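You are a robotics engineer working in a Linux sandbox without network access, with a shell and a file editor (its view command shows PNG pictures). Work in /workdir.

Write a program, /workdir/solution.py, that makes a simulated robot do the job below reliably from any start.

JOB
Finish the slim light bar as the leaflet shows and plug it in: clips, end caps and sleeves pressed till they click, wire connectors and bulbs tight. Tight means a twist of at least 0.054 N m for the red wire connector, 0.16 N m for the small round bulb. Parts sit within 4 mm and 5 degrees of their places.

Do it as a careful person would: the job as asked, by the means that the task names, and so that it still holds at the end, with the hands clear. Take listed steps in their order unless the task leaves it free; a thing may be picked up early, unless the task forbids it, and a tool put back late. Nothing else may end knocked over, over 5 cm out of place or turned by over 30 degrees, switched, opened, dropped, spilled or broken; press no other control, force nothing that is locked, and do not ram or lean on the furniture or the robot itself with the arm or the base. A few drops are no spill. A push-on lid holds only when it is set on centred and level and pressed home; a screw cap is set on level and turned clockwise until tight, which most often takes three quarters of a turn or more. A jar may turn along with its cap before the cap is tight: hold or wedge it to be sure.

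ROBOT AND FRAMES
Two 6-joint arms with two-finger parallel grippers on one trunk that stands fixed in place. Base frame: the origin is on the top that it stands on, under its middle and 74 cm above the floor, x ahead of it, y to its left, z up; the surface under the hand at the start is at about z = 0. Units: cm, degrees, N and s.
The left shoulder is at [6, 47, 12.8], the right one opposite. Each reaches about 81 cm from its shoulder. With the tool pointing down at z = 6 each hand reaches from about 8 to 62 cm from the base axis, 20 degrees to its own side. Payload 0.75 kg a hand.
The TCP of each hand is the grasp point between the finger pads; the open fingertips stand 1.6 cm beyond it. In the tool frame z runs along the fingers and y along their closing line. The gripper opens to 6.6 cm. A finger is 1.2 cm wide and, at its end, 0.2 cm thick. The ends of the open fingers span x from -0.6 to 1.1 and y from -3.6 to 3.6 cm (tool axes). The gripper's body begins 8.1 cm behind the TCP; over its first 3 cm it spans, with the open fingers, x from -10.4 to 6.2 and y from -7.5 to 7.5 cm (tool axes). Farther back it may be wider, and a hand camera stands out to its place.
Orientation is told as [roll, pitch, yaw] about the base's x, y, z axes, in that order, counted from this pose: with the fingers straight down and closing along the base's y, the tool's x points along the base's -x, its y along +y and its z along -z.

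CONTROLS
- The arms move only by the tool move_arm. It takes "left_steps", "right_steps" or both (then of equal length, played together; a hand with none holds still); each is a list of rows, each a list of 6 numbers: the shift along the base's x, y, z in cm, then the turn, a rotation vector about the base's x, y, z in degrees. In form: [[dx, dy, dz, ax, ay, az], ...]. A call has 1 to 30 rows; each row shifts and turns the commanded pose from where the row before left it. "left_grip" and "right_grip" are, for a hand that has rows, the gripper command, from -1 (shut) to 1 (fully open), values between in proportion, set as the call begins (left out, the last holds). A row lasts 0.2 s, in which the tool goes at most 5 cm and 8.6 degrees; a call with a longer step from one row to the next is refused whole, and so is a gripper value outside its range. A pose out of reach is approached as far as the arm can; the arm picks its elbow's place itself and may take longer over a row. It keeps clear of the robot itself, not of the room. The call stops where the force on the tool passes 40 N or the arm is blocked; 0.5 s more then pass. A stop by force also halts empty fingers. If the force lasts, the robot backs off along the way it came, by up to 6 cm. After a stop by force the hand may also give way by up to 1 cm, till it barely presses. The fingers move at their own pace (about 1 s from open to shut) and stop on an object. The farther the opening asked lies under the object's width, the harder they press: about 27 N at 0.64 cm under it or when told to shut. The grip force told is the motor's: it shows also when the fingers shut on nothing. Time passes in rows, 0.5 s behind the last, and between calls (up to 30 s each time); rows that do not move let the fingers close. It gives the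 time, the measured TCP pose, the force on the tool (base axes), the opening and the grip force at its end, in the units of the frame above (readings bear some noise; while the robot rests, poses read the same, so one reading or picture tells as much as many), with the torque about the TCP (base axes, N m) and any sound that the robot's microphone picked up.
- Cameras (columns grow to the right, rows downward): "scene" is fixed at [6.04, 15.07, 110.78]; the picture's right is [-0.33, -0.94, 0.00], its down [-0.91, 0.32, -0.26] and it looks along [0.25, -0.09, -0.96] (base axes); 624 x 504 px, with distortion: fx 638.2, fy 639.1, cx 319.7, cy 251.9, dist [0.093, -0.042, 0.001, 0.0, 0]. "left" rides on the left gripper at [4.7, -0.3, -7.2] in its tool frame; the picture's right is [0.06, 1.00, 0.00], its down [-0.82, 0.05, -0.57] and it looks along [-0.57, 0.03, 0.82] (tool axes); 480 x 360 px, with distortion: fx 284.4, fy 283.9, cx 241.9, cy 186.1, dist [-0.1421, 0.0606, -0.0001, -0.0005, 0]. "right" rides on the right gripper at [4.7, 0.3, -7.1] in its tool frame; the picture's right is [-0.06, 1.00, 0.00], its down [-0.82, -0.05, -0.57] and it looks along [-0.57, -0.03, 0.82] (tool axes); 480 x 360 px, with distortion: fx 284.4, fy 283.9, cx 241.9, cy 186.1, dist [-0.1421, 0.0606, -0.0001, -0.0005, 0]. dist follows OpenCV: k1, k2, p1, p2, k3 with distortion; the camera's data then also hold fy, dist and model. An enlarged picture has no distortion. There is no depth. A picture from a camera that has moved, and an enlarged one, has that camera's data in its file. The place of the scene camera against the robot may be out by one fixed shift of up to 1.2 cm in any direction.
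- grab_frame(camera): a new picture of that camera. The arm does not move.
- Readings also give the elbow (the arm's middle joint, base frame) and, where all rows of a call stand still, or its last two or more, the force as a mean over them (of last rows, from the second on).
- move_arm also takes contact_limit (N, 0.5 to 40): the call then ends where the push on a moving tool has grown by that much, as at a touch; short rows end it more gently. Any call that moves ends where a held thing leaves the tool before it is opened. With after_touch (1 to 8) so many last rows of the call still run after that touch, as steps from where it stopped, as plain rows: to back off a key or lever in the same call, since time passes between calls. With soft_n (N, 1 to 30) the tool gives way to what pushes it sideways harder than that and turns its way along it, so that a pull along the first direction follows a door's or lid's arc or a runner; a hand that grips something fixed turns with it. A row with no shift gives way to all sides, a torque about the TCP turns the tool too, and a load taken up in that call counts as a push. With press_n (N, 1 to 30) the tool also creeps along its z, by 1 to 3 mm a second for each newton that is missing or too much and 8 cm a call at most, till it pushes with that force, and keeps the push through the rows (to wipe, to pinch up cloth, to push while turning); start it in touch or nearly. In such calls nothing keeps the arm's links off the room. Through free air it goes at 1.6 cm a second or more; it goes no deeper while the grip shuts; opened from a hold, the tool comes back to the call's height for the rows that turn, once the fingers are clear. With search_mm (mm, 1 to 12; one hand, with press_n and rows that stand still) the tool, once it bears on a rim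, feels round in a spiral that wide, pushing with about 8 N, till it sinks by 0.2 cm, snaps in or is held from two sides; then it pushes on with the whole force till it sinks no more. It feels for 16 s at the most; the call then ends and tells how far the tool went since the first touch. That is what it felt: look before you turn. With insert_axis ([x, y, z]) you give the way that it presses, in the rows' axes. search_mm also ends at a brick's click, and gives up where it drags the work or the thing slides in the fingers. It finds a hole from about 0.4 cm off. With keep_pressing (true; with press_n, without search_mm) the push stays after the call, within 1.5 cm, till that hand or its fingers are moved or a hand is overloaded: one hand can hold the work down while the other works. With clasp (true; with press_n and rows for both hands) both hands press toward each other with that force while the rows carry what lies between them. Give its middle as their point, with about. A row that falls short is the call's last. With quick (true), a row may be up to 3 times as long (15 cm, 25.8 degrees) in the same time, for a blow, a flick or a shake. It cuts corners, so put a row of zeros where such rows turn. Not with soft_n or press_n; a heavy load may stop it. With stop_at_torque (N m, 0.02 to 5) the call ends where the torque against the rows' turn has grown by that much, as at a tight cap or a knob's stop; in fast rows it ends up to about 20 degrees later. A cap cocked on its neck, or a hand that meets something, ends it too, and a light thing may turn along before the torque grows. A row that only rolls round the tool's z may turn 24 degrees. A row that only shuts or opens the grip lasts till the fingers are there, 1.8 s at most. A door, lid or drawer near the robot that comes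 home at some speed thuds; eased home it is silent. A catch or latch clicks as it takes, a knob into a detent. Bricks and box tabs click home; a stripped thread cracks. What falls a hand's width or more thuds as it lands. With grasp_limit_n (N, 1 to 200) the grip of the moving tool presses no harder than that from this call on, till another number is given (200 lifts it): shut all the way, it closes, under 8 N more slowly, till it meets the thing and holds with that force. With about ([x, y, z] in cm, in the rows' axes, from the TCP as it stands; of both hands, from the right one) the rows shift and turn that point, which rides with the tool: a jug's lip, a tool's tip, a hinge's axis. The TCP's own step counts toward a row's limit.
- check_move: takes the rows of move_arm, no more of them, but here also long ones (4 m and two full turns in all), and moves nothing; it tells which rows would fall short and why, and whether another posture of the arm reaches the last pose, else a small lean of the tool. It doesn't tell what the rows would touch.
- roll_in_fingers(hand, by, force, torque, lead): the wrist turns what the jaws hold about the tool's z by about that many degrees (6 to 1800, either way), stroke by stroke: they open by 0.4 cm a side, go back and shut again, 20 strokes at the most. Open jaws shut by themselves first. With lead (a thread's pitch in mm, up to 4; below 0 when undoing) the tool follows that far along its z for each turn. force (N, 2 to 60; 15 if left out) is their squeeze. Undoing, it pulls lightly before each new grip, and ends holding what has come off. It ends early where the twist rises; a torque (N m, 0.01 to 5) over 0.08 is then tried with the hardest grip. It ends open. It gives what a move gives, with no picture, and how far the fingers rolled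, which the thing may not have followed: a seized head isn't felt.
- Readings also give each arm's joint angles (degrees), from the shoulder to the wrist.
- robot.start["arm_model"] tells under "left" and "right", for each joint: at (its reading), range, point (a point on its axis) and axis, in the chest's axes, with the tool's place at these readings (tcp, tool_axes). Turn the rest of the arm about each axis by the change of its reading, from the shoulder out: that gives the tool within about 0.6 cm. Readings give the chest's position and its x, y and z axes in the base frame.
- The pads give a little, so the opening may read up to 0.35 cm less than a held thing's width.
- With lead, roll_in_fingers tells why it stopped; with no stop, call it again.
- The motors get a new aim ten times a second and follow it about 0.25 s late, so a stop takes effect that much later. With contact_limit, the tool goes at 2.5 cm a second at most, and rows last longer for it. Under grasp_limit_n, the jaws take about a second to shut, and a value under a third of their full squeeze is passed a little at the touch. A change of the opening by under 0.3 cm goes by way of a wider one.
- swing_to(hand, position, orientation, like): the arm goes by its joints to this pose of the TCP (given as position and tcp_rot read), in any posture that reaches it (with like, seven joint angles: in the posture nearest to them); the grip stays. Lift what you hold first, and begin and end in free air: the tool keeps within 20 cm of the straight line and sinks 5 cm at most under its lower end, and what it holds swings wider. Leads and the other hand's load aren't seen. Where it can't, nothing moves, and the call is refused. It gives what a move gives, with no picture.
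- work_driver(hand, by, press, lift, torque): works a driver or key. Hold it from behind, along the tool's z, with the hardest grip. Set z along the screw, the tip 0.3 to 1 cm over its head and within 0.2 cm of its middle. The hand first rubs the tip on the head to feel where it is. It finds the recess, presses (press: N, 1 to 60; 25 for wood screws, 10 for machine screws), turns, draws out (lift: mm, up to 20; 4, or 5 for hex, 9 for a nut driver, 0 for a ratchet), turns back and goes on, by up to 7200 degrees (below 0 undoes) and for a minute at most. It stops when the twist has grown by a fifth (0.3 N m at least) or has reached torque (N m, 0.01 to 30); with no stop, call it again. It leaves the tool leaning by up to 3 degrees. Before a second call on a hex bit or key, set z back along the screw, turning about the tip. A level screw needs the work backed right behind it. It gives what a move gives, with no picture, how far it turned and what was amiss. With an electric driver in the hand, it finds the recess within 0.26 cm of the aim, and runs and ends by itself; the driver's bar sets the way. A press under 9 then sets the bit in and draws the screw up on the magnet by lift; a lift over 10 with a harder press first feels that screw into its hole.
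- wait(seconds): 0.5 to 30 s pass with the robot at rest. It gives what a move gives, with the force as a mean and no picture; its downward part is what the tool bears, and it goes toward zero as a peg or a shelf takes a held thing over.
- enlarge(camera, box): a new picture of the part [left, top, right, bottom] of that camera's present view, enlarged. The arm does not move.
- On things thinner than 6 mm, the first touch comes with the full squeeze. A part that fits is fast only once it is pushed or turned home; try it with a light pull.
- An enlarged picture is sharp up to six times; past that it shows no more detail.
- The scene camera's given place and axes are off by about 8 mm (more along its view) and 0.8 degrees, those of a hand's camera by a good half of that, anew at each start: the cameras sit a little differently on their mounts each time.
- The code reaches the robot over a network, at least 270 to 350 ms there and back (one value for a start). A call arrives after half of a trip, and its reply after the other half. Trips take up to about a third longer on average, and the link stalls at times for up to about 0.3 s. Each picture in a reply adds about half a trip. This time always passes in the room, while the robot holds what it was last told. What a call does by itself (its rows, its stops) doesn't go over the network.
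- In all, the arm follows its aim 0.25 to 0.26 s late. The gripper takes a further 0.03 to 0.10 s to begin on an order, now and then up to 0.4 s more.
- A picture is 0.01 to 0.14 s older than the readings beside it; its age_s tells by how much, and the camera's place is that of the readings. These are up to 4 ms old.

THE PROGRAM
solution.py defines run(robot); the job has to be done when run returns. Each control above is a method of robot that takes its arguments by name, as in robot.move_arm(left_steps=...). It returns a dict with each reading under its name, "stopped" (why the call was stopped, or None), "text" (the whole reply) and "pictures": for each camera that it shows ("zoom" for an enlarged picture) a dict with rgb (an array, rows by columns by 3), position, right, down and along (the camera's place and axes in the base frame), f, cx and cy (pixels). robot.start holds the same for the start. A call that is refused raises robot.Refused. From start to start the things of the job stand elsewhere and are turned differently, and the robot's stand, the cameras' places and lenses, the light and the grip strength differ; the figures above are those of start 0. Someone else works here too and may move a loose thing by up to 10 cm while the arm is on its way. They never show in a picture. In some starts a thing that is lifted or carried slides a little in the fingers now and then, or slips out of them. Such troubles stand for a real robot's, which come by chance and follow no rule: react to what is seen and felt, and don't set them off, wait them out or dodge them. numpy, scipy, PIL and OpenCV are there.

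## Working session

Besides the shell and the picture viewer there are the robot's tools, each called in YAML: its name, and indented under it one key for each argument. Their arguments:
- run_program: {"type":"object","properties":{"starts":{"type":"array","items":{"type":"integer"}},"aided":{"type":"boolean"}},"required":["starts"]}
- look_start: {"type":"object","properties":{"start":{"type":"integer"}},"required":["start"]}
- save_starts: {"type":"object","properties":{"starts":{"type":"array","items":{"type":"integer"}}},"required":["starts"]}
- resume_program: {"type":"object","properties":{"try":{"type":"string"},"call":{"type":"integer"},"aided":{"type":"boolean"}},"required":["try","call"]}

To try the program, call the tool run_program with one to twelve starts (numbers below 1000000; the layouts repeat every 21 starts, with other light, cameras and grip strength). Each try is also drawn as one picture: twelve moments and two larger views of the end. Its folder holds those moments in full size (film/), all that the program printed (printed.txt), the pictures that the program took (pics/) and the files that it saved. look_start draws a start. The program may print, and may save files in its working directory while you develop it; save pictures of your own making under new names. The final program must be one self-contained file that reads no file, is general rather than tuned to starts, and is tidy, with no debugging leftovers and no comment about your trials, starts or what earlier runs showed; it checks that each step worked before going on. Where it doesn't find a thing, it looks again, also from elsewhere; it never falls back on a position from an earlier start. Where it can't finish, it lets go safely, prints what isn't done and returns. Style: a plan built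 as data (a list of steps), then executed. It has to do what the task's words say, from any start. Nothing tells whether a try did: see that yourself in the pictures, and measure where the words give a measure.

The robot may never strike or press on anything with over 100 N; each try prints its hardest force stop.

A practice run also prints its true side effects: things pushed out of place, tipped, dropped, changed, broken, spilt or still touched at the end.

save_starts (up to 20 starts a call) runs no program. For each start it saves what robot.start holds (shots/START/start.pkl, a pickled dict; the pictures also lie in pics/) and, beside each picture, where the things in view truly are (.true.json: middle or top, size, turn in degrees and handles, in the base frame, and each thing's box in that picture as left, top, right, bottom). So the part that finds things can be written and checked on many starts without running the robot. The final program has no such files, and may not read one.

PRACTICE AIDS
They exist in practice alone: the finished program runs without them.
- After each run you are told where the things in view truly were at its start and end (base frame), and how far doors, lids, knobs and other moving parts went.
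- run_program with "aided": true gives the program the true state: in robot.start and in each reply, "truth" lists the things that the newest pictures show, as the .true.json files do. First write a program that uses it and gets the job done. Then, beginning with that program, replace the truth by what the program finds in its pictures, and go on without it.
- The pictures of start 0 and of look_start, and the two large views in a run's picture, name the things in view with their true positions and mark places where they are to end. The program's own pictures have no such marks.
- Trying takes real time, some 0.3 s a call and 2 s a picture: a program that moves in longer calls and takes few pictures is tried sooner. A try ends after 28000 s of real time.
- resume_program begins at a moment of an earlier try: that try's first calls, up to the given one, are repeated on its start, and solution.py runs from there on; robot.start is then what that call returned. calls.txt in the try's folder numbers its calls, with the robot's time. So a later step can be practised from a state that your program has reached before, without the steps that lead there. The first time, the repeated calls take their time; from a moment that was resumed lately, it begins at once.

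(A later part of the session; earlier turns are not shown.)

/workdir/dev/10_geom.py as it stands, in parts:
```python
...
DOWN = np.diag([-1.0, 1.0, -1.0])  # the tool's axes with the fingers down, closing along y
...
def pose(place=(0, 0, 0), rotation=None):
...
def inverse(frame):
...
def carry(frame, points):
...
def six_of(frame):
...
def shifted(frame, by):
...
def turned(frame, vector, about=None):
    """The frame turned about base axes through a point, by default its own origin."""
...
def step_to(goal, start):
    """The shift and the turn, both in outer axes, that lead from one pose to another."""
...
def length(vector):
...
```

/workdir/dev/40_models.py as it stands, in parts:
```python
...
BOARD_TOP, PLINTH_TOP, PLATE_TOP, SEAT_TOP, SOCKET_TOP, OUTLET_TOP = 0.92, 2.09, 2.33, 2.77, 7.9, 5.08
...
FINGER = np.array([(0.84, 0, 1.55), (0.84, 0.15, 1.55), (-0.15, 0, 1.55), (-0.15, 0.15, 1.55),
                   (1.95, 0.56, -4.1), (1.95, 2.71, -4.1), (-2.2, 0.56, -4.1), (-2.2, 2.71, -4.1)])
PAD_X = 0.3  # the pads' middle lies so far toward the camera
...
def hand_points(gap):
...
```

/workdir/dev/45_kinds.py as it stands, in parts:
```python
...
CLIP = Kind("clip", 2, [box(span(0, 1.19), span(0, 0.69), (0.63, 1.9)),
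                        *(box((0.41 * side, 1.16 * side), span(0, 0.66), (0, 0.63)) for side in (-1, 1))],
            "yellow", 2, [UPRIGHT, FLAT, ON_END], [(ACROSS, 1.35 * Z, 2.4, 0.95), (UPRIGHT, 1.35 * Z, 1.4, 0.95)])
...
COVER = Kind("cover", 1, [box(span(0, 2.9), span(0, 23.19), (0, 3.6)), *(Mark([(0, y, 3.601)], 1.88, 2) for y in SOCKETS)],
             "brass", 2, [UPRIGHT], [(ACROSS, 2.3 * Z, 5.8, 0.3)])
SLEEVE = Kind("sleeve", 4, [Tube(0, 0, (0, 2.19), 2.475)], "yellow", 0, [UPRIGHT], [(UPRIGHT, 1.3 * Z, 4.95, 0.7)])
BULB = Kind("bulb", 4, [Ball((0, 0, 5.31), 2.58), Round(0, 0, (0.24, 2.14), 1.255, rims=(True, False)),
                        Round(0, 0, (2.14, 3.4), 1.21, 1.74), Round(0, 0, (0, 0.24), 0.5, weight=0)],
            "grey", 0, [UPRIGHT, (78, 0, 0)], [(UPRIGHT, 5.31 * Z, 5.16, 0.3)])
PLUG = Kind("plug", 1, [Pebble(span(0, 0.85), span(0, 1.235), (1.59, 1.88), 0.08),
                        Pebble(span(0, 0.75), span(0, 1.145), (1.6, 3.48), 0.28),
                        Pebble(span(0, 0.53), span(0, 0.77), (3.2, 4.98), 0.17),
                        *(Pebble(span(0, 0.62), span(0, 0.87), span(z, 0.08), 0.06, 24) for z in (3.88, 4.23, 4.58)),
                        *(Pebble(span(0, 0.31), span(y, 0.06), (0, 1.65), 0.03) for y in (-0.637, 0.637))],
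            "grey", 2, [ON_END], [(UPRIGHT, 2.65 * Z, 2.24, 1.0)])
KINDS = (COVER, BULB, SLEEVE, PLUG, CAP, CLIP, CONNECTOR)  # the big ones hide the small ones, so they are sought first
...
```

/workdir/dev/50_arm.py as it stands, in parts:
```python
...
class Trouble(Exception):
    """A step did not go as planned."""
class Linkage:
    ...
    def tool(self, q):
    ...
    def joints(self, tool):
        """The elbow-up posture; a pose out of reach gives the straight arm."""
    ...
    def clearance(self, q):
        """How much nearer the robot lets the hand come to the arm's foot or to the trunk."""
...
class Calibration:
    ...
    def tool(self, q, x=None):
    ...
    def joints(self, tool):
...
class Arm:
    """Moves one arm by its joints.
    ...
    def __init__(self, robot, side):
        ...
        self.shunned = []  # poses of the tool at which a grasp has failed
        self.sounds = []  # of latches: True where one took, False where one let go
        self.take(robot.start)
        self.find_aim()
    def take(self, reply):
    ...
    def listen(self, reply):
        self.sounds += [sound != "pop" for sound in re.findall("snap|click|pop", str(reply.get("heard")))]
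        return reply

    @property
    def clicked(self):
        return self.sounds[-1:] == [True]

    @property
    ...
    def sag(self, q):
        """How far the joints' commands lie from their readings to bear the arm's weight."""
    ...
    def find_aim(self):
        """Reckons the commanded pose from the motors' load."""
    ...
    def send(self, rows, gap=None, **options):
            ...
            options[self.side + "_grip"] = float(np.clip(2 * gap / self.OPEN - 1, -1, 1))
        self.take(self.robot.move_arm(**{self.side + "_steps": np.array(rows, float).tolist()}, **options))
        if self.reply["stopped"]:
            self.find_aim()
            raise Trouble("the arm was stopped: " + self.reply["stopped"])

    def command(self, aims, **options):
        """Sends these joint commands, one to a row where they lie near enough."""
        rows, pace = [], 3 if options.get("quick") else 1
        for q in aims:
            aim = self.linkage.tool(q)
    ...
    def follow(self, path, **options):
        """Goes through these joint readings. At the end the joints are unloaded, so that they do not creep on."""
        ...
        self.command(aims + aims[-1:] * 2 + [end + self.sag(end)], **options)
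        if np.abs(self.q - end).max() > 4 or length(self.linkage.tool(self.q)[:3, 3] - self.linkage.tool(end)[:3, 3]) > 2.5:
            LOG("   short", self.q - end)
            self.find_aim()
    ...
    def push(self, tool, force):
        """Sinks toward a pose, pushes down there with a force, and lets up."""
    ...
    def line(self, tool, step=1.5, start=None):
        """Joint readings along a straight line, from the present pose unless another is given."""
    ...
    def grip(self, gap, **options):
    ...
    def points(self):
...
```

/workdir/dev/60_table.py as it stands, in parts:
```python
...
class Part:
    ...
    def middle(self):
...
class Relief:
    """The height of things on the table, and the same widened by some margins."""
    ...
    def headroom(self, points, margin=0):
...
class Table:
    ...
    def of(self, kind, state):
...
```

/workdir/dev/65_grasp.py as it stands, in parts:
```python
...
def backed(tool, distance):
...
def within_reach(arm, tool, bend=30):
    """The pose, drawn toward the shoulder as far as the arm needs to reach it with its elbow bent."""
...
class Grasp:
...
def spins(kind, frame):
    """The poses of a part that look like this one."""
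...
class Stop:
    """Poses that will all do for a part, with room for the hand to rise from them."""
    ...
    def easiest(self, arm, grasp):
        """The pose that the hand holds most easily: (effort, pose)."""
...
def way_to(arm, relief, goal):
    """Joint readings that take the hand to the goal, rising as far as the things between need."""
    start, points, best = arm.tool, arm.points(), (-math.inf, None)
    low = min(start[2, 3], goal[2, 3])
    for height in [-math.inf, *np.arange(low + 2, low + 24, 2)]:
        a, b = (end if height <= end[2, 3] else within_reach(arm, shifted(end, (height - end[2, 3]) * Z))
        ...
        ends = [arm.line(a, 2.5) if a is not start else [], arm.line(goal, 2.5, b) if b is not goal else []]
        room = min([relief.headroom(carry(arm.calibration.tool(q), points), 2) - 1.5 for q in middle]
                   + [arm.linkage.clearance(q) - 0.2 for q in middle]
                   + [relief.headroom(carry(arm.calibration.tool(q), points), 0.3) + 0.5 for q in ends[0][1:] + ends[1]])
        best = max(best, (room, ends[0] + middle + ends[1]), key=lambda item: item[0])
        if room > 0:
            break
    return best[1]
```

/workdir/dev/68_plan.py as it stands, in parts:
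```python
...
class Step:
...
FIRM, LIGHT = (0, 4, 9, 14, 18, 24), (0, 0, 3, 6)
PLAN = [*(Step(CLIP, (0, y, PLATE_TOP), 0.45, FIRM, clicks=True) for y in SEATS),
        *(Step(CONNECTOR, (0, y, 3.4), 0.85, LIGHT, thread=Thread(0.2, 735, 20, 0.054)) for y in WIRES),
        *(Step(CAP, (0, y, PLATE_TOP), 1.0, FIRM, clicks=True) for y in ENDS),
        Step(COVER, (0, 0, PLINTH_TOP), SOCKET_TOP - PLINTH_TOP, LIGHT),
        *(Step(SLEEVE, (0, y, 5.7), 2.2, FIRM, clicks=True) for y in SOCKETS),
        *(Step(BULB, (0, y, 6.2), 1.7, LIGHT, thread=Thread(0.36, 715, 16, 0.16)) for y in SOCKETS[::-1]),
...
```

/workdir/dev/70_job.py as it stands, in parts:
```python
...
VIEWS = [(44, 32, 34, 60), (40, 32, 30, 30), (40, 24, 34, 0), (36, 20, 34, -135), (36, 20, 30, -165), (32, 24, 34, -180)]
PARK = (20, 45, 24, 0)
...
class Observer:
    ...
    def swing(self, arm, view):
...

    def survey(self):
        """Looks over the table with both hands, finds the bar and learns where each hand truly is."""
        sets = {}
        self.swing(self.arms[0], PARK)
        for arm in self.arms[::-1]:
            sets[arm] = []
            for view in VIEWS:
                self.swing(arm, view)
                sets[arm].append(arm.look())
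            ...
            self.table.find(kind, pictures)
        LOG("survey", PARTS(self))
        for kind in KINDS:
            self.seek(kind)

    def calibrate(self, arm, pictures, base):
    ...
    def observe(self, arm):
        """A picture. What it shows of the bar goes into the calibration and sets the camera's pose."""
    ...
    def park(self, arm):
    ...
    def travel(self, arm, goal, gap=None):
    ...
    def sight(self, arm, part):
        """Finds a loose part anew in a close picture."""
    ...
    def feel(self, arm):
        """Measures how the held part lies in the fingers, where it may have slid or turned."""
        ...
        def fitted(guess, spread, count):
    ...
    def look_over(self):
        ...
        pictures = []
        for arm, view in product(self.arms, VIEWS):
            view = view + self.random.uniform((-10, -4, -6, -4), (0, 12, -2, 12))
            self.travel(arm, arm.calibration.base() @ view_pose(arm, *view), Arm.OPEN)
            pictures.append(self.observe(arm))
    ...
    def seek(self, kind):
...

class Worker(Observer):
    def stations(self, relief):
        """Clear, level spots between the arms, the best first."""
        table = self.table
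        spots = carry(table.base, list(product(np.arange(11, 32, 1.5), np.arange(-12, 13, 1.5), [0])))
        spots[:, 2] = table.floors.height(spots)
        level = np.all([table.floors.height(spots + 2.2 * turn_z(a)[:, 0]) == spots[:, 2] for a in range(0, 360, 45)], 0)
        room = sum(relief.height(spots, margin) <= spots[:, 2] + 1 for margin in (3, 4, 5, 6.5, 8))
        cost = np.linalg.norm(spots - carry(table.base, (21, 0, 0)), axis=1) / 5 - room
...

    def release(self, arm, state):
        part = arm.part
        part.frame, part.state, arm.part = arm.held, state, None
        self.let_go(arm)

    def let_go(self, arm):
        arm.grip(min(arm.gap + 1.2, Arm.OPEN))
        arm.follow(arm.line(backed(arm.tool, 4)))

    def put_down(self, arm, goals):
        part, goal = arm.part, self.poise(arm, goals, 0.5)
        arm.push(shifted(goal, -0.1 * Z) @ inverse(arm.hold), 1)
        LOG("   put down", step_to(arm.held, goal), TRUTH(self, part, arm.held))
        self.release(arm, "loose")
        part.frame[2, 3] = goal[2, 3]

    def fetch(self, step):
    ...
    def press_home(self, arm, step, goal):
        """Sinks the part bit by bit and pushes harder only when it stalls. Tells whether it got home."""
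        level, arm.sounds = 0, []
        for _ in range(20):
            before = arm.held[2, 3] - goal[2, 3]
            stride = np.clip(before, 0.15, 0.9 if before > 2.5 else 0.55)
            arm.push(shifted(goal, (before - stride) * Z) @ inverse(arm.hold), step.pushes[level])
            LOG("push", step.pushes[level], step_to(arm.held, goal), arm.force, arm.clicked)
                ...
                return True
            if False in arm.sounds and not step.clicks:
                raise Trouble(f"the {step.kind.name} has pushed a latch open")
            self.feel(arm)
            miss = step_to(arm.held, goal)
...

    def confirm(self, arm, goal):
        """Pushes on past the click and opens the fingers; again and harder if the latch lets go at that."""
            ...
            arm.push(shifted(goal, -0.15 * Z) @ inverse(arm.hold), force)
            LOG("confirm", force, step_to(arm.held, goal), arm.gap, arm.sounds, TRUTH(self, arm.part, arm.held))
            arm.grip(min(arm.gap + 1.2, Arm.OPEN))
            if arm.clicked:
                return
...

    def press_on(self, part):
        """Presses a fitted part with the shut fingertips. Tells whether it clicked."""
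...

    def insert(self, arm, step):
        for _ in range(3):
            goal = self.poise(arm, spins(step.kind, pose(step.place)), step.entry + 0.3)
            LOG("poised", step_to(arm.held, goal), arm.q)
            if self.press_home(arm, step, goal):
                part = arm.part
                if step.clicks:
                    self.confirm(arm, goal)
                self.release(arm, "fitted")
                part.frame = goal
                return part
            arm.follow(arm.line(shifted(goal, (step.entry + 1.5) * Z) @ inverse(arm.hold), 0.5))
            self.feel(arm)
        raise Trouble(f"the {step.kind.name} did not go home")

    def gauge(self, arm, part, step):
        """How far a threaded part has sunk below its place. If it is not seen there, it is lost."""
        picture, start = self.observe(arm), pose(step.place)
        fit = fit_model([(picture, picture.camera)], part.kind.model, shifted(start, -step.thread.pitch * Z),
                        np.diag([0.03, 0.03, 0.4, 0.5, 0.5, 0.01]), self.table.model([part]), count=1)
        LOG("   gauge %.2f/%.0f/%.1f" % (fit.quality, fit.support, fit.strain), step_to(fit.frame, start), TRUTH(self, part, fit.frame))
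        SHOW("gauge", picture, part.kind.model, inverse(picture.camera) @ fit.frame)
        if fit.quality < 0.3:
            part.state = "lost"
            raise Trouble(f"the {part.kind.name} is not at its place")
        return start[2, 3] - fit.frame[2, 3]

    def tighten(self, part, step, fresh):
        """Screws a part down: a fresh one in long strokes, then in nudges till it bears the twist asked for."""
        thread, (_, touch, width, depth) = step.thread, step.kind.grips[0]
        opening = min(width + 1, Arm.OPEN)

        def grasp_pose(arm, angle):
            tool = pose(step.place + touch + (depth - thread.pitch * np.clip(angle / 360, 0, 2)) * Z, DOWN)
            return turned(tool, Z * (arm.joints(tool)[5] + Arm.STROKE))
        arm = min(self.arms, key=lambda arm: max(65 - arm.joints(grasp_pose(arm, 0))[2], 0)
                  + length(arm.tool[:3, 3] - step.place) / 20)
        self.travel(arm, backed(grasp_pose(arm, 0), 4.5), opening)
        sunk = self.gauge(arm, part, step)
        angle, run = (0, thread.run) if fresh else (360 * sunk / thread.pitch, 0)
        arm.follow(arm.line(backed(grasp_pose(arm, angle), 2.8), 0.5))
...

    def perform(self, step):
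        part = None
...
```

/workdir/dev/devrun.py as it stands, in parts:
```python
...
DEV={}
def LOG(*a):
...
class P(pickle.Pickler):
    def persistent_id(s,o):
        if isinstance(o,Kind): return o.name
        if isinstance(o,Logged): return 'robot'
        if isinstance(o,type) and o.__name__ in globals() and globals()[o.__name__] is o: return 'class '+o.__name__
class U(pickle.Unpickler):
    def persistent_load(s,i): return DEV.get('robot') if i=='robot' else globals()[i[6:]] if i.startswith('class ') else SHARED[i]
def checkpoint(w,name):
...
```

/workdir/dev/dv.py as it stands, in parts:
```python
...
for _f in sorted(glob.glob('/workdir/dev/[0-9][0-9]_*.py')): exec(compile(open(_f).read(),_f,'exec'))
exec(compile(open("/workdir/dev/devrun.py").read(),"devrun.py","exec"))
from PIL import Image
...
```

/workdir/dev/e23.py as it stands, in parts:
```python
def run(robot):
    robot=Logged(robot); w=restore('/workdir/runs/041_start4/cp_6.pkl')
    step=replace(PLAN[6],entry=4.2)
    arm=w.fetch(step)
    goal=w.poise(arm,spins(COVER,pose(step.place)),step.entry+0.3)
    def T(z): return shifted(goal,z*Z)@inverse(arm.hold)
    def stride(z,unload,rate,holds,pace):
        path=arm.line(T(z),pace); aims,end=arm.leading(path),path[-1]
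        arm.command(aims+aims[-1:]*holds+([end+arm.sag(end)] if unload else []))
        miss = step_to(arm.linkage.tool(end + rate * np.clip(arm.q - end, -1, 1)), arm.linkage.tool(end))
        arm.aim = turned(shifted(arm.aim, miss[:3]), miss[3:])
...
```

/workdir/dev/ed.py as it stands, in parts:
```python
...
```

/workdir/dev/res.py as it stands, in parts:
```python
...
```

```bash
cd /workdir/dev; cat > t52.py <<'E'
exec(open('lib.py').read())
run='041_start1'; C=calls(run); w=restore(f'../runs/{run}/cp_0.pkl'); arm=w.arms[0]
print([ (p.kind.name,p.middle) for p in w.table.parts if p.kind in(BULB,CLIP)])
rows=np.array(C[35][1]['left_steps']); print(C[35][1].keys(),len(rows)); aim=arm.aim.copy(); b=np.array([7.7,30.95,5.48+1.0])
bulb=[p for p in w.table.parts if p.kind is BULB and p.middle[1]>30][0]; ball=carry(bulb.frame,(0,0,5.31)); print(ball)
print('start',six_of(arm.tool),arm.q)
for r in rows:
    aim=turned(shifted(aim,r[:3]),r[3:]); q=arm.linkage.joints(aim); q=q-arm.sag(q); T=arm.calibration.tool(q); P=carry(T,hand_points(6.6)); d=np.linalg.norm(P-ball,axis=1)
    print(T[:3,3],T[:3,2],q,'gap %.1f'%(d.min()-2.58),carry(inverse(T),ball))
print(C[35][2]['text'] if 'text' in C[35][2] else {k:v for k,v in C[35][2].items() if k!='truth' and not k.startswith('right')})
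E
python3 t52.py; python3 sh.py 041_start1 2>/dev/null | head -3; ls ../runs/041_start1/pics | sed -n 1,70p | grep png
```

```text
[('bulb', array([9.99, 2.24, 5.48])), ('bulb', array([22.67, 28.54,  4.56])), ('bulb', array([13.82, 11.14,  5.47])), ('clip', array([-13.65,  34.52,   2.03])), ('clip', array([-1.85, 33.12,  1.96])), ('bulb', array([ 7.7 , 30.99,  5.46]))]
dict_keys(['left_steps', 'left_grip']) 24
[ 7.7  30.99  6.21]
start [  9.29  34.22  18.15 155.73  90.05  -0.02] [-30.3    5.22  92.29   0.29  80.2   87.86]
[ 9.07 34.26 18.6 ] [ 0.01 -0.01 -1.  ] [-30.43   4.26  92.68   0.31  80.06  87.64] gap 9.2 [-3.51  0.27 12.4 ]
[ 9.   34.24 18.56] [ 0.01 -0.01 -1.  ] [-30.51   4.13  92.9    0.31  79.9   87.06] gap 9.1 [-3.46  0.27 12.37]
[ 8.8  34.2  18.46] [ 0.02 -0.01 -1.  ] [-30.75   3.76  93.58   0.38  79.42  85.33] gap 9.0 [-3.35  0.3  12.26]
[ 8.46 34.11 18.28] [ 0.02 -0.01 -1.  ] [-31.15   3.16  94.68   0.44  78.63  82.48] gap 8.8 [-3.14  0.37 12.09]
[ 8.   34.   18.04] [ 0.03 -0.01 -1.  ] [-31.69   2.34  96.19   0.47  77.55  78.6 ] gap 8.4 [-2.86  0.5  11.86]
[ 7.41 33.87 17.73] [ 0.03 -0.02 -1.  ] [-32.36   1.32  98.07   0.52  76.21  73.78] gap 8.1 [-2.56  0.72 11.58]
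[ 6.71 33.74 17.36] [ 0.04 -0.02 -1.  ] [-33.15   0.12 100.27   0.58  74.64  68.13] gap 7.6 [-2.3   1.06 11.25]
[ 5.92 33.61 16.93] [ 0.05 -0.03 -1.  ] [-34.03  -1.22 102.73   0.64  72.88  61.8 ] gap 7.1 [-2.11  1.51 10.88]
[ 5.05 33.51 16.46] [ 0.06 -0.04 -1.  ] [-34.99  -2.68 105.4    0.71  70.98  54.94] gap 6.6 [-2.07  2.07 10.48]
[ 4.13 33.44 15.94] [ 0.07 -0.04 -1.  ] [-36.    -4.21 108.21   0.78  68.97  47.72] gap 6.2 [-2.21  2.69 10.06]
[ 3.18 33.4  15.39] [ 0.08 -0.05 -1.  ] [-37.03  -5.77 111.09   0.85  66.91  40.31] gap 5.9 [-2.56  3.32  9.64]
[ 2.22 33.4  14.83] [ 0.09 -0.06 -0.99] [-38.07  -7.34 113.97   0.92  64.85  32.91] gap 5.7 [-3.13  3.9   9.23]
[ 1.28 33.43 14.27] [ 0.1  -0.07 -0.99] [-39.07  -8.87 116.78   0.99  62.85  25.68] gap 5.6 [-3.87  4.38  8.83]
[ 0.39 33.5  13.73] [ 0.11 -0.08 -0.99] [-40.03 -10.32 119.44   1.06  60.94  18.82] gap 5.8 [-4.75  4.71  8.46]
[-0.44 33.59 13.21] [ 0.12 -0.09 -0.99] [-40.92 -11.67 121.91   1.12  59.18  12.49] gap 6.1 [-5.68  4.89  8.12]
[-1.18 33.69 12.74] [ 0.12 -0.1  -0.99] [-41.7  -12.86 124.1    1.18  57.61   6.84] gap 6.5 [-6.6   4.91  7.82]
[-1.81 33.8  12.34] [ 0.13 -0.1  -0.99] [-42.38 -13.88 125.98   1.23  56.27   2.02] gap 7.0 [-7.44  4.83  7.57]
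[-2.32 33.89 12.  ] [ 0.13 -0.11 -0.98] [-42.92 -14.71 127.49   1.27  55.19  -1.86] gap 7.4 [-8.13  4.68  7.37]
[-2.69 33.97 11.76] [ 0.14 -0.11 -0.98] [-43.32 -15.31 128.59   1.29  54.4   -4.71] gap 7.7 [-8.65  4.52  7.22]
[-2.91 34.02 11.61] [ 0.14 -0.12 -0.98] [-43.56 -15.67 129.27   1.31  53.92  -6.44] gap 7.9 [-8.98  4.41  7.14]
[-2.99 34.04 11.56] [ 0.14 -0.12 -0.98] [-43.64 -15.8  129.5    1.32  53.76  -7.02] gap 8.0 [-9.08  4.37  7.11]
[-2.99 34.04 11.56] [ 0.14 -0.12 -0.98] [-43.64 -15.8  129.5    1.32  53.76  -7.02] gap 8.0 [-9.08  4.37  7.11]
[-2.99 34.04 11.56] [ 0.14 -0.12 -0.98] [-43.64 -15.8  129.5    1.32  53.76  -7.02] gap 8.0 [-9.08  4.37  7.11]
[-2.86 33.96 11.39] [ 0.13 -0.11 -0.98] [-43.51 -15.07 129.11   1.22  53.92  -6.8 ] gap 7.8 [-9.03  4.35  6.83]
{'stopped': None, 't': 120.8, 'left_position': [27.75, 26.91, 11.52], 'left_tcp_rot': [-0.3, -12.2, -37.5], 'left_force': [0.7, -0.5, -3.4], 'left_ft_torque': [-0.25, -0.13, -0.01], 'left_finger_gap': 6.58, 'left_grasp_force': 0.2, 'left_joint angles': [43.4, -14.9, 0.0, 129.0, -1.2, 53.7, 6.4], 'left_elbow': [4.52, 48.4, 43.02], "left joints allow a turn about the tool's z of": [180.0, -160.0], 'chest position': [-0.0, 0.01, 12.81], 'chest axes': [[1.0, 0.0, 0.0], [0.0, 1.0, 0.0], [0.0, 0.0, 1.0]], 'heard': 'thud'}
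000_left.png
000_right.png
000_scene.png
004_right.png
007_right.png
009_right.png
012_right.png
014_right.png
017_right.png
023_left.png
025_left.png
028_left.png
031_left.png
033_left.png
036_left.png
040_left.png
043_left.png
045_left.png
048_left.png
050_left.png
056_left.png
059_left.png
061_left.png
063_left.png
066_left.png
068_left.png
085_left.png
087_left.png
093_left.png
095_left.png
098_left.png
100_left.png
107_right.png
109_right.png
115_right.png
```

```bash
cd /workdir/dev; mkdir -p bak5; cp [0-9]*.py full.py devrun.py bak5/; python3 - <<'E'
from ed import sub
# ---- arm
sub('50_arm.py','''        self.sounds = []  # of latches: True where one took, False where one let go
''','''        self.clicked = False  # whether the last sound was that of a latch that took
        self.latches = 0  # how many were heard to take, less those heard to let go
''')
sub('50_arm.py','''        self.sounds += [sound != "pop" for sound in re.findall("snap|click|pop", str(reply.get("heard")))]
        return reply

    @property
    def clicked(self):
        return self.sounds[-1:] == [True]
''','''        for sound in re.findall("snap|click|pop", str(reply.get("heard"))):
            self.clicked = sound != "pop"
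            self.latches += 1 if self.clicked else -1
        return reply
''')
sub('50_arm.py','''        if np.abs(self.q - end).max() > 4 or length(self.linkage.tool(self.q)[:3, 3] - self.linkage.tool(end)[:3, 3]) > 2.5:
''','''        short = step_to(self.linkage.tool(self.q), self.linkage.tool(end))
        if length(short[:3]) > 2.5 or length(short[3:]) > 6:
''')
# ---- ways
sub('65_grasp.py','''        room = min([relief.headroom(carry(arm.calibration.tool(q), points), 2) - 1.5 for q in middle]
                   + [arm.linkage.clearance(q) - 0.2 for q in middle]
                   + [relief.headroom(carry(arm.calibration.tool(q), points), 0.3) + 0.5 for q in ends[0][1:] + ends[1]])
        best = max(best, (room, ends[0] + middle + ends[1]), key=lambda item: item[0])
        if room > 0:
            break
    return best[1]
''','''        want = (lack(middle, 2, 1.5) + lack(ends[0][1:], 0.3, -0.5) + lack(ends[1], 0.3, -0.5)
                + max(0, *(0.2 - arm.linkage.clearance(q) for q in middle)))
        if want < best[0] - 0.05:
            best = want, ends[0] + middle + ends[1]
        if not want:
            break
    return best[1]
''')
sub('65_grasp.py','''    start, points, best = arm.tool, arm.points(), (-math.inf, None)
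    low = min(start[2, 3], goal[2, 3])
''','''    start, points, best = arm.tool, arm.points(), (math.inf, None)

    def lack(path, margin, room):
        return max([0] + [room - relief.headroom(carry(arm.calibration.tool(q), points), margin) for q in path])
    low = min(start[2, 3], goal[2, 3])
''')
sub('68_plan.py','Step(COVER, (0, 0, PLINTH_TOP), SOCKET_TOP - PLINTH_TOP, LIGHT)','Step(COVER, (0, 0, PLINTH_TOP), 3.84, LIGHT)')
# ---- job
sub('70_job.py','''class Worker(Observer):
''','''class Worker(Observer):
    def __init__(self, robot):
        super().__init__(robot)
        self.fitted = {}  # for each step that was begun, its part
        self.finished = set()
        self.unheard = 0  # latches that were pressed again without a click

''')
sub('70_job.py','''        arm.follow(arm.line(backed(arm.tool, 4)))
''','''        arm.follow(arm.line(within_reach(arm, backed(arm.tool, 4), 20)))
''')
sub('70_job.py','''        level, arm.sounds = 0, []
''','''        level, arm.clicked = 0, False
''')
sub('70_job.py','''            stride = np.clip(before, 0.15, 0.9 if before > 2.5 else 0.55)
            arm.push(shifted(goal, (before - stride) * Z)''','''            arm.push(shifted(goal, (before - np.clip(before, 0.15, 0.55)) * Z)''')
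sub('70_job.py','''            if False in arm.sounds and not step.clicks:
                raise Trouble(f"the {step.kind.name} has pushed a latch open")
''','')
sub('70_job.py','''    def confirm(self, arm, goal):''','''    def set_on(self, arm, step, goal):
        """Lowers the cover in a few light strokes, for a push from the side unlatches the end caps."""
        for height, force in zip((step.entry - 1.1, 1, -0.1, -0.1, -0.1), (0, *step.pushes)):
            arm.push(shifted(goal, height * Z) @ inverse(arm.hold), force)
            self.feel(arm)
            miss = step_to(arm.held, goal)
            LOG("set on", force, miss)
            if miss[2] < 0.25 or length(miss[3:5]) > 1.8 or self.open_latches() > 0:
                return miss[2] < 0.25
        return False

    def confirm(self, arm, goal):''')
sub('70_job.py','arm.gap, arm.sounds, TRUTH','arm.gap, arm.clicked, TRUTH')
s=open('70_job.py').read()
a=s.index('    def press_on(self, part):'); b=s.index('    def gauge(self')
s=s[:a]+'''    def insert(self, arm, step):
        for _ in range(3):
            goal = self.poise(arm, spins(step.kind, pose(step.place)), step.entry + 0.3)
            LOG("poised", step_to(arm.held, goal), arm.q)
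            if (self.set_on if step.kind is COVER else self.press_home)(arm, step, goal):
                if step.clicks:
                    self.confirm(arm, goal)
                self.fitted = {other: part for other, part in self.fitted.items() if part is not arm.part} | {step: arm.part}
                self.release(arm, "fitted", goal)
                return
            arm.follow(arm.line(shifted(goal, (step.entry + 1.5) * Z) @ inverse(arm.hold), 0.5))
            self.feel(arm)
            if step.kind is COVER and self.open_latches() > 0:
                break
        raise Trouble(f"the {step.kind.name} did not go home")

    def latching(self):
        return [part for step, part in self.fitted.items() if step.clicks and part.state == "fitted"]

    def open_latches(self):
        return len(self.latching()) - self.unheard - sum(arm.latches for arm in self.arms)

    def press_on(self, part, force):
        """Presses a fitted part with the shut fingertips, if they can get at it and it is still at its place."""
        seat, spot = part.frame, (2.45 * (part.kind is SLEEVE), 0, part.kind.points[:, 2].max())
        tips = Grasp(pose(spot, DOWN) @ pose((-PAD_X, 0, -FINGER[0, 2] - 0.4)), 0)
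        stop = Stop(Relief(self.table.model([part])), [turned(seat, yaw * Z) for yaw in range(0, 360, 30)], 2)
        arm = min(self.arms, key=lambda arm: stop.easiest(arm, tips)[0])
        cost, frame = stop.easiest(arm, tips)
        if cost == math.inf:
            return
        tool = frame @ tips.frame
        self.travel(arm, within_reach(arm, backed(tool, 4)), Arm.OPEN)
        self.sight(arm, part)
        if length(part.middle - carry(seat, part.kind.middle)) > 0.6:
            part.state = "loose"
            return
        part.frame = seat
        arm.follow(arm.line(backed(tool, 1), 0.5), gap=0)
        self.observe(arm)
        arm.follow(arm.line(tool, 0.5))
        arm.push(backed(tool, -0.5), force)
        LOG("press on", part.kind.name, force, step_to(arm.tool, tool), self.open_latches())
        arm.follow(arm.line(backed(tool, 2), 0.5))

    def mend_latches(self, place):
        """Presses on the parts around a place till each latch that was heard to let go has taken again."""
        for force, part in product((6, 12, 18), sorted(self.latching(), key=lambda part: length(part.middle - place))):
            if self.open_latches() > 0 and part.state == "fitted":
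                self.press_on(part, force)
        LOG("latches", self.open_latches(), self.unheard)
        self.unheard += self.open_latches()

'''+s[b:]
a=s.index('    def perform(self, step):')
s=s[:a]+'''    def in_place(self, step):
        return step in self.fitted and self.fitted[step].state == "fitted"

    def undone(self, plan):
        return [step for step in plan if step not in self.finished or not self.in_place(step)]

    def perform(self, step):
        self.finished.discard(step)
        fresh = not self.in_place(step)
        if fresh:
            self.insert(self.fetch(step), step)
        if step.thread:
            self.tighten(self.fitted[step], step, fresh)
        self.finished.add(step)

    def attempt(self, action, *arguments):
        """Tells what went wrong, if anything did, once the hands are free again."""
        try:
            action(*arguments)
        except Trouble as trouble:
            LOG("TROUBLE", trouble)
            self.recover()
            return trouble

    def execute(self, plan):
        """Always works on the first step that is not done, or has come undone."""
        tries = dict.fromkeys(plan, 0)
        while self.undone(plan):
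            step = self.undone(plan)[0]
            BEGIN(self, step, tries[step])
            tries[step] += 1
            trouble = self.attempt(self.perform, step)
            for _ in range(3):
                if self.open_latches():
                    self.attempt(self.mend_latches, step.place)
            if step in self.undone(plan) and tries[step] >= 6:
                raise trouble or Trouble(f"the {step.kind.name} does not stay at its place")
            if not trouble:
                for arm in self.arms:
                    arm.shunned = []
'''
open('70_job.py','w').write(s)
sub('70_job.py','''    def release(self, arm, state):
        part = arm.part
        part.frame, part.state, arm.part = arm.held, state, None
''','''    def release(self, arm, state, frame=None):
        part = arm.part
        part.frame, part.state, arm.part = arm.held if frame is None else frame, state, None
''')
sub('70_job.py','''        part, goal = arm.part, self.poise(arm, goals, 0.5)''','''        goal = self.poise(arm, goals, 0.5)''')
sub('70_job.py','''TRUTH(self, part, arm.held))
        self.release(arm, "loose")
        part.frame[2, 3] = goal[2, 3]
''','''TRUTH(self, arm.part, arm.held))
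        self.release(arm, "loose", shifted(arm.held, (goal - arm.held)[2, 3] * Z))
''')
sub('devrun.py','''    if r:
        r.n=n
''','''    if not hasattr(w,'fitted'):
        w.fitted={}; w.unheard=0
        for step in PLAN:
            for p in w.table.of(step.kind,'fitted'):
                if length((p.middle-step.place)[:2])<1: w.fitted[step]=p
        w.finished=set(w.fitted)
        for a in w.arms: a.latches=0; a.clicked=False
        w.arms[0].latches=len(w.latching())
    if r:
        r.n=n
''')
sub('devrun.py','''        if isinstance(o,Logged): return 'robot'
''','''        if isinstance(o,Logged): return 'robot'
        if isinstance(o,Step) and o in PLAN: return 'step %d'%PLAN.index(o)
''')
sub('devrun.py','''if i=='robot' else globals()''','''if i=='robot' else PLAN[int(i[5:])] if i.startswith('step ') else globals()''')
open('devrun.py','a').write('''def BEGIN(w,step,n):
    k=PLAN.index(step)
    if not n: checkpoint(w,str(k)); DEV['limit']=time.time()+(1500 if step.kind in (COVER,PLUG) else 1100)
    LOG('STEP',k,step.kind.name,np.array(step.place),'try',n,'real %.0f'%(time.time()-DEV['t0']))
''')
open('full.py','w').write('''def run(robot):
    robot=Logged(robot); DEV['t0']=time.time()
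    if RESUME: w=restore('/workdir/runs/%s/cp_%d.pkl'%RESUME[:2])
    else: w=Worker(robot); w.survey()
    try: w.execute(PLAN[:RESUME[2] if RESUME else 99])
    except (Trouble,TimeoutError) as e: print('not done',[PLAN.index(s) for s in w.undone(PLAN)],repr(e))
    DEV['limit']=1e18
    for arm in w.arms: w.park(arm)
    LOG('END real %.0f'%(time.time()-DEV['t0']),'unheard',w.unheard)
''')
E
cat > e24.py <<'E'
def run(robot):
    robot=Logged(robot); DEV['t0']=time.time(); w=restore('/workdir/runs/041_start4/cp_6.pkl')
    orig=Worker.set_on; n=[0]
    def bad(self,arm,step,goal):
        n[0]+=1
        if n[0]==1:   # a stroke between the caps, then one with a side error
            arm.push(shifted(goal,2.7*Z)@inverse(arm.hold),0); self.feel(arm)
            for y in (0.3,0.4,0.5):
                arm.push(shifted(goal,(0,y,2.5))@inverse(arm.hold),0); self.feel(arm); LOG('side',step_to(arm.held,goal))
                if self.open_latches(): break
            return False
        return orig(self,arm,step,goal)
    Worker.set_on=bad
    w.execute(PLAN[:8])
    for p in w.latching(): w.press_on(p,6)
    w.mend_latches((0,0,0))
    for arm in w.arms: w.park(arm)
    LOG('END',w.unheard)
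E
./mk.sh [0-9]*.py devrun.py e24.py
```

```text
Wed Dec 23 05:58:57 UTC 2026
```

resume_program:
  try: "041_start4"
  call: 273
  aided: true

```text
start 4: the program ran to its end; ended at 1081 s after 205 calls; force stops 0; side effects: none; picture: runs/046_start4/film.png
truly, at the start (base frame, cm): brass cover middle [25.8, -1.5, 2.7], turned -90.0 degrees; yellow cord clip middle [16.2, 32.8, 1.0], turned -11.0 degrees; red wire connector middle [8.6, 14.9, 1.2], turned -116.0 degrees; black end cap middle [36.5, 44.4, 1.8], turned -88.0 degrees; yellow cord clip middle [33.6, 33.8, 1.9], turned -152.0 degrees; black end cap middle [52.0, -42.5, 1.8], turned -86.0 degrees; brass sleeve middle [47.8, -6.8, 2.0], turned -3.0 degrees; small round bulb middle [45.8, 25.6, 4.9], turned -90.0 degrees; brass sleeve middle [45.8, -15.2, 2.0], turned -90.0 degrees; small round bulb middle [60.9, 38.5, 4.0], turned 52.0 degrees; brass sleeve middle [45.8, -23.5, 2.0], turned -90.0 degrees; small round bulb middle [63.8, 23.1, 4.0], turned 41.0 degrees; brass sleeve middle [45.8, -31.8, 2.0], turned -90.0 degrees; small round bulb middle [45.4, 13.7, 4.9], turned 159.0 degrees; light bar plug middle [23.6, -32.9, 1.7], turned 180.0 degrees; slim light bar middle [35.8, -5.9, 4.4], turned -90.0 degrees
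truly, at the end (base frame, cm): brass cover middle [35.8, -1.4, 3.9], turned -90.0 degrees; black end cap middle [35.8, 22.6, 4.1], turned -90.0 degrees; black end cap middle [35.8, -25.7, 4.1], turned -90.0 degrees; brass sleeve middle [47.8, -6.8, 2.0], turned -3.0 degrees; small round bulb middle [45.8, 25.6, 4.9], turned -90.0 degrees; brass sleeve middle [45.8, -15.2, 2.0], turned -90.0 degrees; small round bulb middle [60.9, 38.5, 4.0], turned 52.0 degrees; brass sleeve middle [35.8, 15.7, 6.9], turned -12.0 degrees; small round bulb middle [63.8, 23.1, 4.0], turned 41.0 degrees; brass sleeve middle [45.8, -31.8, 2.0], turned -90.0 degrees; small round bulb middle [45.4, 13.7, 4.9], turned 159.0 degrees; light bar plug middle [23.6, -32.9, 1.7], turned 180.0 degrees; yellow t-shirt middle [30.0, -57.8, 3.5], its own corners (two of the hem, then the upper outer ends) [[27.3, -53.6, 0.1], [31.0, -57.6, 0.1], [27.3, -69.1, 0.1], [26.4, -60.8, 0.1]], the middle of its top edge [27.9, -61.0, 5.8], 16% lying open; light bar cord middle [29.2, -34.4, 1.6]; blue link lead middle [34.8, -80.0, 0.2]
```

```bash
cd /workdir/dev; grep -v -E "  bar |follow|feel " ../runs/046_start4/log.txt | cut -c1-160 | grep -v -E "^[0-9]+ [0-9]+s (push|felt)"
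```

```text
273 0s checkpoint 6 call 273
273 0s STEP 6 cover [0.   0.   2.09] try 0 real 0
273 0s route cover [-9.98 -0.02  2.71] R0(1)
275 641s    sight 0.89 [-0.02 -0.01  0.01  0.22 -0.03 -0.  ] true-est [ 0.    0.03 -0.02] yaw -90.0/-0.0 tilt 0.0/0.1
277 645s    sight 0.82 [-0.    0.01 -0.   -0.08 -0.04 -0.01] true-est [ 0.01  0.02 -0.02] yaw -90.0/-0.0 tilt 0.0/0.1
280 652s    gripped 5.76 32.7 [ 0.05  0.09 -0.09 -0.05 -0.05  0.01]
282 655s poise 0.2 [0.   0.   2.09 0.   0.   0.  ]
288 665s poised [ 0.15 -0.05  4.07  0.11  0.08  0.14] [ 56.82  42.74  50.75   0.19  86.4  -32.69]
291 672s       >> move_arm {'heard': 'pop'}
292 672s side [-0.03  0.4   2.8   0.23 -0.48 -0.19]
294 676s TROUBLE the cover did not go home
295 678s poise 0.1 [-10.01  -0.03   0.92  -0.07   0.1   -0.02]
302 691s    put down [ 0.05 -0.12  0.02 -0.28  0.13 -0.01] true-est [ 0.06  0.04 -0.03] yaw -90.0/-0.0 tilt 0.0/0.4
308 700s    sight 0.66 [-0.33 -0.02 -0.    0.01 -0.15 -0.23] true-est [0.33 0.02 0.02] yaw 90.0/-0.2 tilt 0.0/0.2
312 709s press on clip 6 [-0.01 -0.   -0.46 -0.03 -0.01 -0.06] 1
315 716s    sight 0.72 [ 0.02  0.   -0.02 -0.07 -0.01 -0.07] true-est [-0.02  0.    0.04] yaw -90.0/-0.1 tilt 0.0/0.1
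319 726s press on clip 6 [ 0.09  0.06 -0.46  0.14 -0.11  0.03] 1
323 738s    sight 0.73 [-0.01 -0.04 -0.01 -0.36 -0.24  1.51] true-est [ 0.02 -0.02  0.08] yaw -89.0/1.5 tilt 0.0/0.4
327 747s       >> move_arm {'heard': 'snap'}
327 747s press on end cap 6 [ 0.01  0.08 -0.5  -0.26 -0.03  0.06] 0
328 749s latches 0 0
328 749s STEP 6 cover [0.   0.   2.09] try 1 real 115
328 749s route cover [-9.96 -0.14  2.72] R0(1)
331 759s    sight 0.90 [ 0.03  0.06  0.01  0.34 -0.05 -0.15] true-est [ 0.03 -0.01 -0.03] yaw -90.0/-0.2 tilt 0.0/0.2
333 762s    sight 0.82 [ 0.    0.   -0.01 -0.08 -0.03  0.02] true-est [ 0.03 -0.01 -0.02] yaw -90.0/-0.2 tilt 0.0/0.2
336 770s    gripped 5.78 32.7 [ 0.11 -0.02  0.08  0.23 -0.05 -0.13]
338 772s poise 0.2 [0.   0.   2.09 0.   0.   0.  ]
344 784s poised [-0.02 -0.1   3.71 -0.09  0.22 -0.13] [ 56.79  42.17  52.15   0.47  85.5  -32.45]
345 787s       >> move_arm {'heard': 'pop'}
346 787s set on 0 [-0.04  0.2   2.69 -0.27 -0.26  0.23]
348 791s TROUBLE the cover did not go home
349 792s poise 0.1 [-9.93 -0.09  0.92 -0.08  0.15 -0.16]
356 805s    put down [-0.15 -0.19 -0.    0.17 -0.01  0.06] true-est [-0.02  0.08 -0.02] yaw -90.0/-0.1 tilt 0.0/0.2
362 815s    sight 0.69 [-0.02 -0.01 -0.01  0.    0.05  0.09] true-est [0.01 0.01 0.03] yaw 90.0/0.1 tilt 0.0/0.1
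366 825s press on clip 6 [-0.    0.04 -0.46 -0.14  0.03 -0.05] 1
369 832s    sight 0.68 [ 0.    0.   -0.02 -0.05  0.01  0.37] true-est [-0.    0.01  0.04] yaw -90.0/0.4 tilt 0.0/0.1
373 841s press on clip 6 [ 0.02  0.   -0.45  0.08  0.01  0.26] 1
377 853s    sight 0.66 [-0.02  0.04 -0.05 -0.37  0.03  0.12] true-est [0.02 0.   0.02] yaw -90.0/0.1 tilt 0.0/0.4
381 862s       >> move_arm {'heard': 'snap'}
381 862s press on end cap 6 [ 0.05 -0.01 -0.53 -0.18  0.12 -0.16] 0
382 865s latches 0 0
382 865s STEP 6 cover [0.   0.   2.09] try 2 real 234
382 865s route cover [-10.08  -0.28   2.72] R0(1)
385 875s    sight 0.91 [ 0.03 -0.   -0.   -0.1  -0.03 -0.1 ] true-est [-0.04  0.08 -0.02] yaw -90.0/-0.2 tilt 0.0/0.1
387 878s    sight 0.83 [ 0.    0.    0.   -0.06  0.03 -0.  ] true-est [-0.05  0.08 -0.02] yaw -90.0/-0.2 tilt 0.0/0.2
390 886s    gripped 5.75 33.1 [ 0.02 -0.05 -0.04  0.06 -0.11 -0.02]
392 888s poise 0.2 [0.   0.   2.09 0.   0.   0.  ]
398 899s poised [-0.11  0.02  3.87 -0.23  0.15  0.01] [ 57.12  42.19  52.07  -0.17  85.63 -32.16]
400 902s set on 0 [-0.12 -0.08  2.64 -0.22  0.35  0.02]
402 906s set on 0 [ 0.04  0.01  1.03 -0.21  0.08  0.18]
404 910s set on 0 [ 0.01  0.05  0.03  0.02 -0.15  0.04]
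406 914s checkpoint 7 call 406
406 914s STEP 7 sleeve [ 0.   17.25  5.7 ] try 0 real 290
406 914s route sleeve [  9.96 -22.05   2.01] R0+L0(4)
408 925s    sight 0.75 [ 0.07  0.05  0.01  0.04 -0.1   0.  ] true-est [-0.02 -0.   -0.02] yaw -90.0/30.0 tilt 0.0/0.2
410 928s    sight 0.56 [ 0.03  0.03 -0.02  0.1   0.14  0.  ] true-est [-0.05 -0.04  0.  ] yaw -90.0/30.0 tilt 0.0/0.2
413 936s    gripped 4.81 33.1 [ 0.18  0.04  0.13  0.03 -0.26 -0.1 ]
415 938s poise 0.0 [-11.95   1.91   0.92   0.     0.    75.  ]
422 954s    put down [ 0.05 -0.14 -0.04 -0.16 -0.06 -0.  ] true-est [0.   0.03 0.02] yaw -46.0/75.0 tilt 0.0/0.2
424 958s route sleeve [-11.9    1.77   2.01] L0(0)
427 974s    sight 0.75 [-0.08  0.06  0.02 -0.08  0.   -0.  ] true-est [-0.02 -0.03 -0.04] yaw -46.0/-75.0 tilt 0.0/0.2
429 977s    sight 0.62 [-0.01  0.01  0.    0.13 -0.11  0.  ] true-est [-0.01 -0.03 -0.04] yaw -46.0/-75.0 tilt 0.0/0.2
432 985s    gripped 4.87 33.0 [-0.09 -0.02 -0.01  0.12  0.15  0.08]
434 987s poise 0.0 [  0.    17.25   5.7    0.     0.   -45.  ]
440 998s poised [-0.06  0.1   2.5   0.12  0.19 -0.01] [-47.86  18.04  89.84   3.06  71.96  -3.31]
449 1014s       >> move_arm {'heard': 'snap'}
451 1018s confirm 9 [-0.02 -0.    0.06 -0.18 -0.02  0.13] 4.83 True true-est [ 0.02 -0.05  0.04] yaw -12.0/-44.9 tilt 0.0/0.2
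456 1025s    sight 0.65 [-0.03 -0.03 -0.03 -0.44  0.19  0.08] true-est [ 0.02 -0.04 -0.  ] yaw -90.0/0.1 tilt 0.0/0.5
460 1033s press on end cap 6 [ 0.02 -0.03 -0.5  -0.01 -0.17  0.06] 0
464 1044s    sight 0.70 [-0.05 -0.06 -0.01  0.   -0.    0.27] true-est [ 0.05  0.01 -0.02] yaw -90.0/0.3 tilt 0.0/0.0
468 1053s press on end cap 6 [-0.01 -0.06 -0.5  -0.01  0.09 -0.09] 0
472 1064s    sight 0.61 [ 0.01  0.01 -0.   -0.01  0.01  0.  ] true-est [-0.01 -0.06  0.11] yaw -12.0/-45.0 tilt 0.0/0.0
476 1074s press on sleeve 6 [-0.02 -0.03 -0.32 -0.02  0.09 -0.04] 0
477 1076s latches 0 0
478 1081s END 0
```

```bash
cd /workdir/dev; python3 - <<'E'
from ed import sub
sub('50_arm.py','''        self.take(self.robot.move_arm(**{self.side + "_steps": np.array(rows, float).tolist()}, **options))
        if self.reply["stopped"]:
            self.find_aim()
            raise Trouble("the arm was stopped: " + self.reply["stopped"])
''','''        try:
            self.take(self.robot.move_arm(**{self.side + "_steps": np.array(rows, float).tolist()}, **options))
            reason = self.reply["stopped"]
        except self.robot.Refused as refusal:
            reason = f"refused: {refusal}"
        if reason:
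            self.find_aim()
            raise Trouble(f"the {self.side} arm did not finish a move: {reason}")
''')
sub('70_job.py','''    def survey(self):
        """Looks over the table with both hands, finds the bar and learns where each hand truly is."""
        sets = {}
        self.swing(self.arms[0], PARK)
        for arm in self.arms[::-1]:
            sets[arm] = []
            for view in VIEWS:
''','''    def other_views(self):
        return VIEWS + self.random.uniform((-10, -4, -6, -4), (0, 12, -2, 12), np.shape(VIEWS))

    def survey(self, views):
        """Looks over the table with both hands, finds the bar and learns where each hand truly is."""
        sets = {}
        self.swing(self.arms[0], PARK)
        for arm in self.arms[::-1]:
            sets[arm], arm.calibration = [], None
            for view in views:
''')
sub('70_job.py','''        LOG("survey", PARTS(self))
        for kind in KINDS:
            self.seek(kind)
''','''        LOG("survey", PARTS(self))
''')
sub('70_job.py','''        for arm, view in product(self.arms, VIEWS):
            view = view + self.random.uniform((-10, -4, -6, -4), (0, 12, -2, 12))
''','''        for arm, view in product(self.arms, self.other_views()):
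''')
sub('70_job.py','''        for force, part in product((6, 12, 18), sorted(self.latching(), key=lambda part: length(part.middle - place))):
''','''        parts = sorted(self.latching(), key=lambda part: (part.kind is CLIP, length(part.middle - place)))
        for force, part in product((6, 12, 18), parts):
''')
sub('70_job.py','''        for arm in self.arms:
            with suppress(Trouble):
                if arm.part:
                    arm.grip(0)''','''        for arm in self.arms if self.table else []:
            with suppress(Trouble):
                if arm.part:
                    arm.grip(0)''')
sub('70_job.py','''        except Trouble as trouble:
            LOG("TROUBLE", trouble)
            self.recover()
            return trouble
''','''        except (Trouble, ValueError) as trouble:
            LOG("TROUBLE", TRACE(trouble))
            self.recover()
            return Trouble(trouble)

    def prepare(self):
        """Finds the bar, if need be from other places, and then every part."""
        for views in (VIEWS, self.other_views(), self.other_views()):
            trouble = self.attempt(self.survey, views)
            if not trouble:
                break
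        else:
            raise trouble
        for kind in KINDS:
            self.attempt(self.seek, kind)
''')
open('70_job.py','a').write('''
    def withdraw(self):
        for arm in self.arms * 2 if self.table else []:
            self.attempt(self.park, arm)
''')
open('80_run.py','w').write('''

def run(robot):
    worker = Worker(robot)
    try:
        worker.prepare()
        worker.execute(PLAN)
    except Trouble as trouble:
        print("Stopped:", trouble)
    worker.withdraw()
    for step in worker.undone(PLAN):
        print(f"Not done: the {step.kind.name} at {step.place[1]:.0f} cm along the bar.")
    if worker.unheard > 0:
        print("Not done: a latch let go and was not heard to take again.")
    elif not worker.undone(PLAN):
        print("The light bar is assembled and plugged in.")
''')
open('devrun.py','a').write('''def TRACE(e):
    import traceback
    return e if isinstance(e,Trouble) else traceback.format_exc()
''')
open('full.py','w').write('''real_run=run
def run(robot):
    robot=Logged(robot); DEV['t0']=time.time()
    try:
        if RESUME:
            w=restore('/workdir/runs/%s/cp_%d.pkl'%RESUME[:2]); w.execute(PLAN[:RESUME[2]]); w.withdraw()
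        else: real_run(robot)
    except (Trouble,TimeoutError) as e: print('not done',repr(e))
    LOG('END real %.0f'%(time.time()-DEV['t0']))
''')
E
./mk.sh [0-9]*.py devrun.py res.py full.py
```

```text
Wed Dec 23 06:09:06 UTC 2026
```

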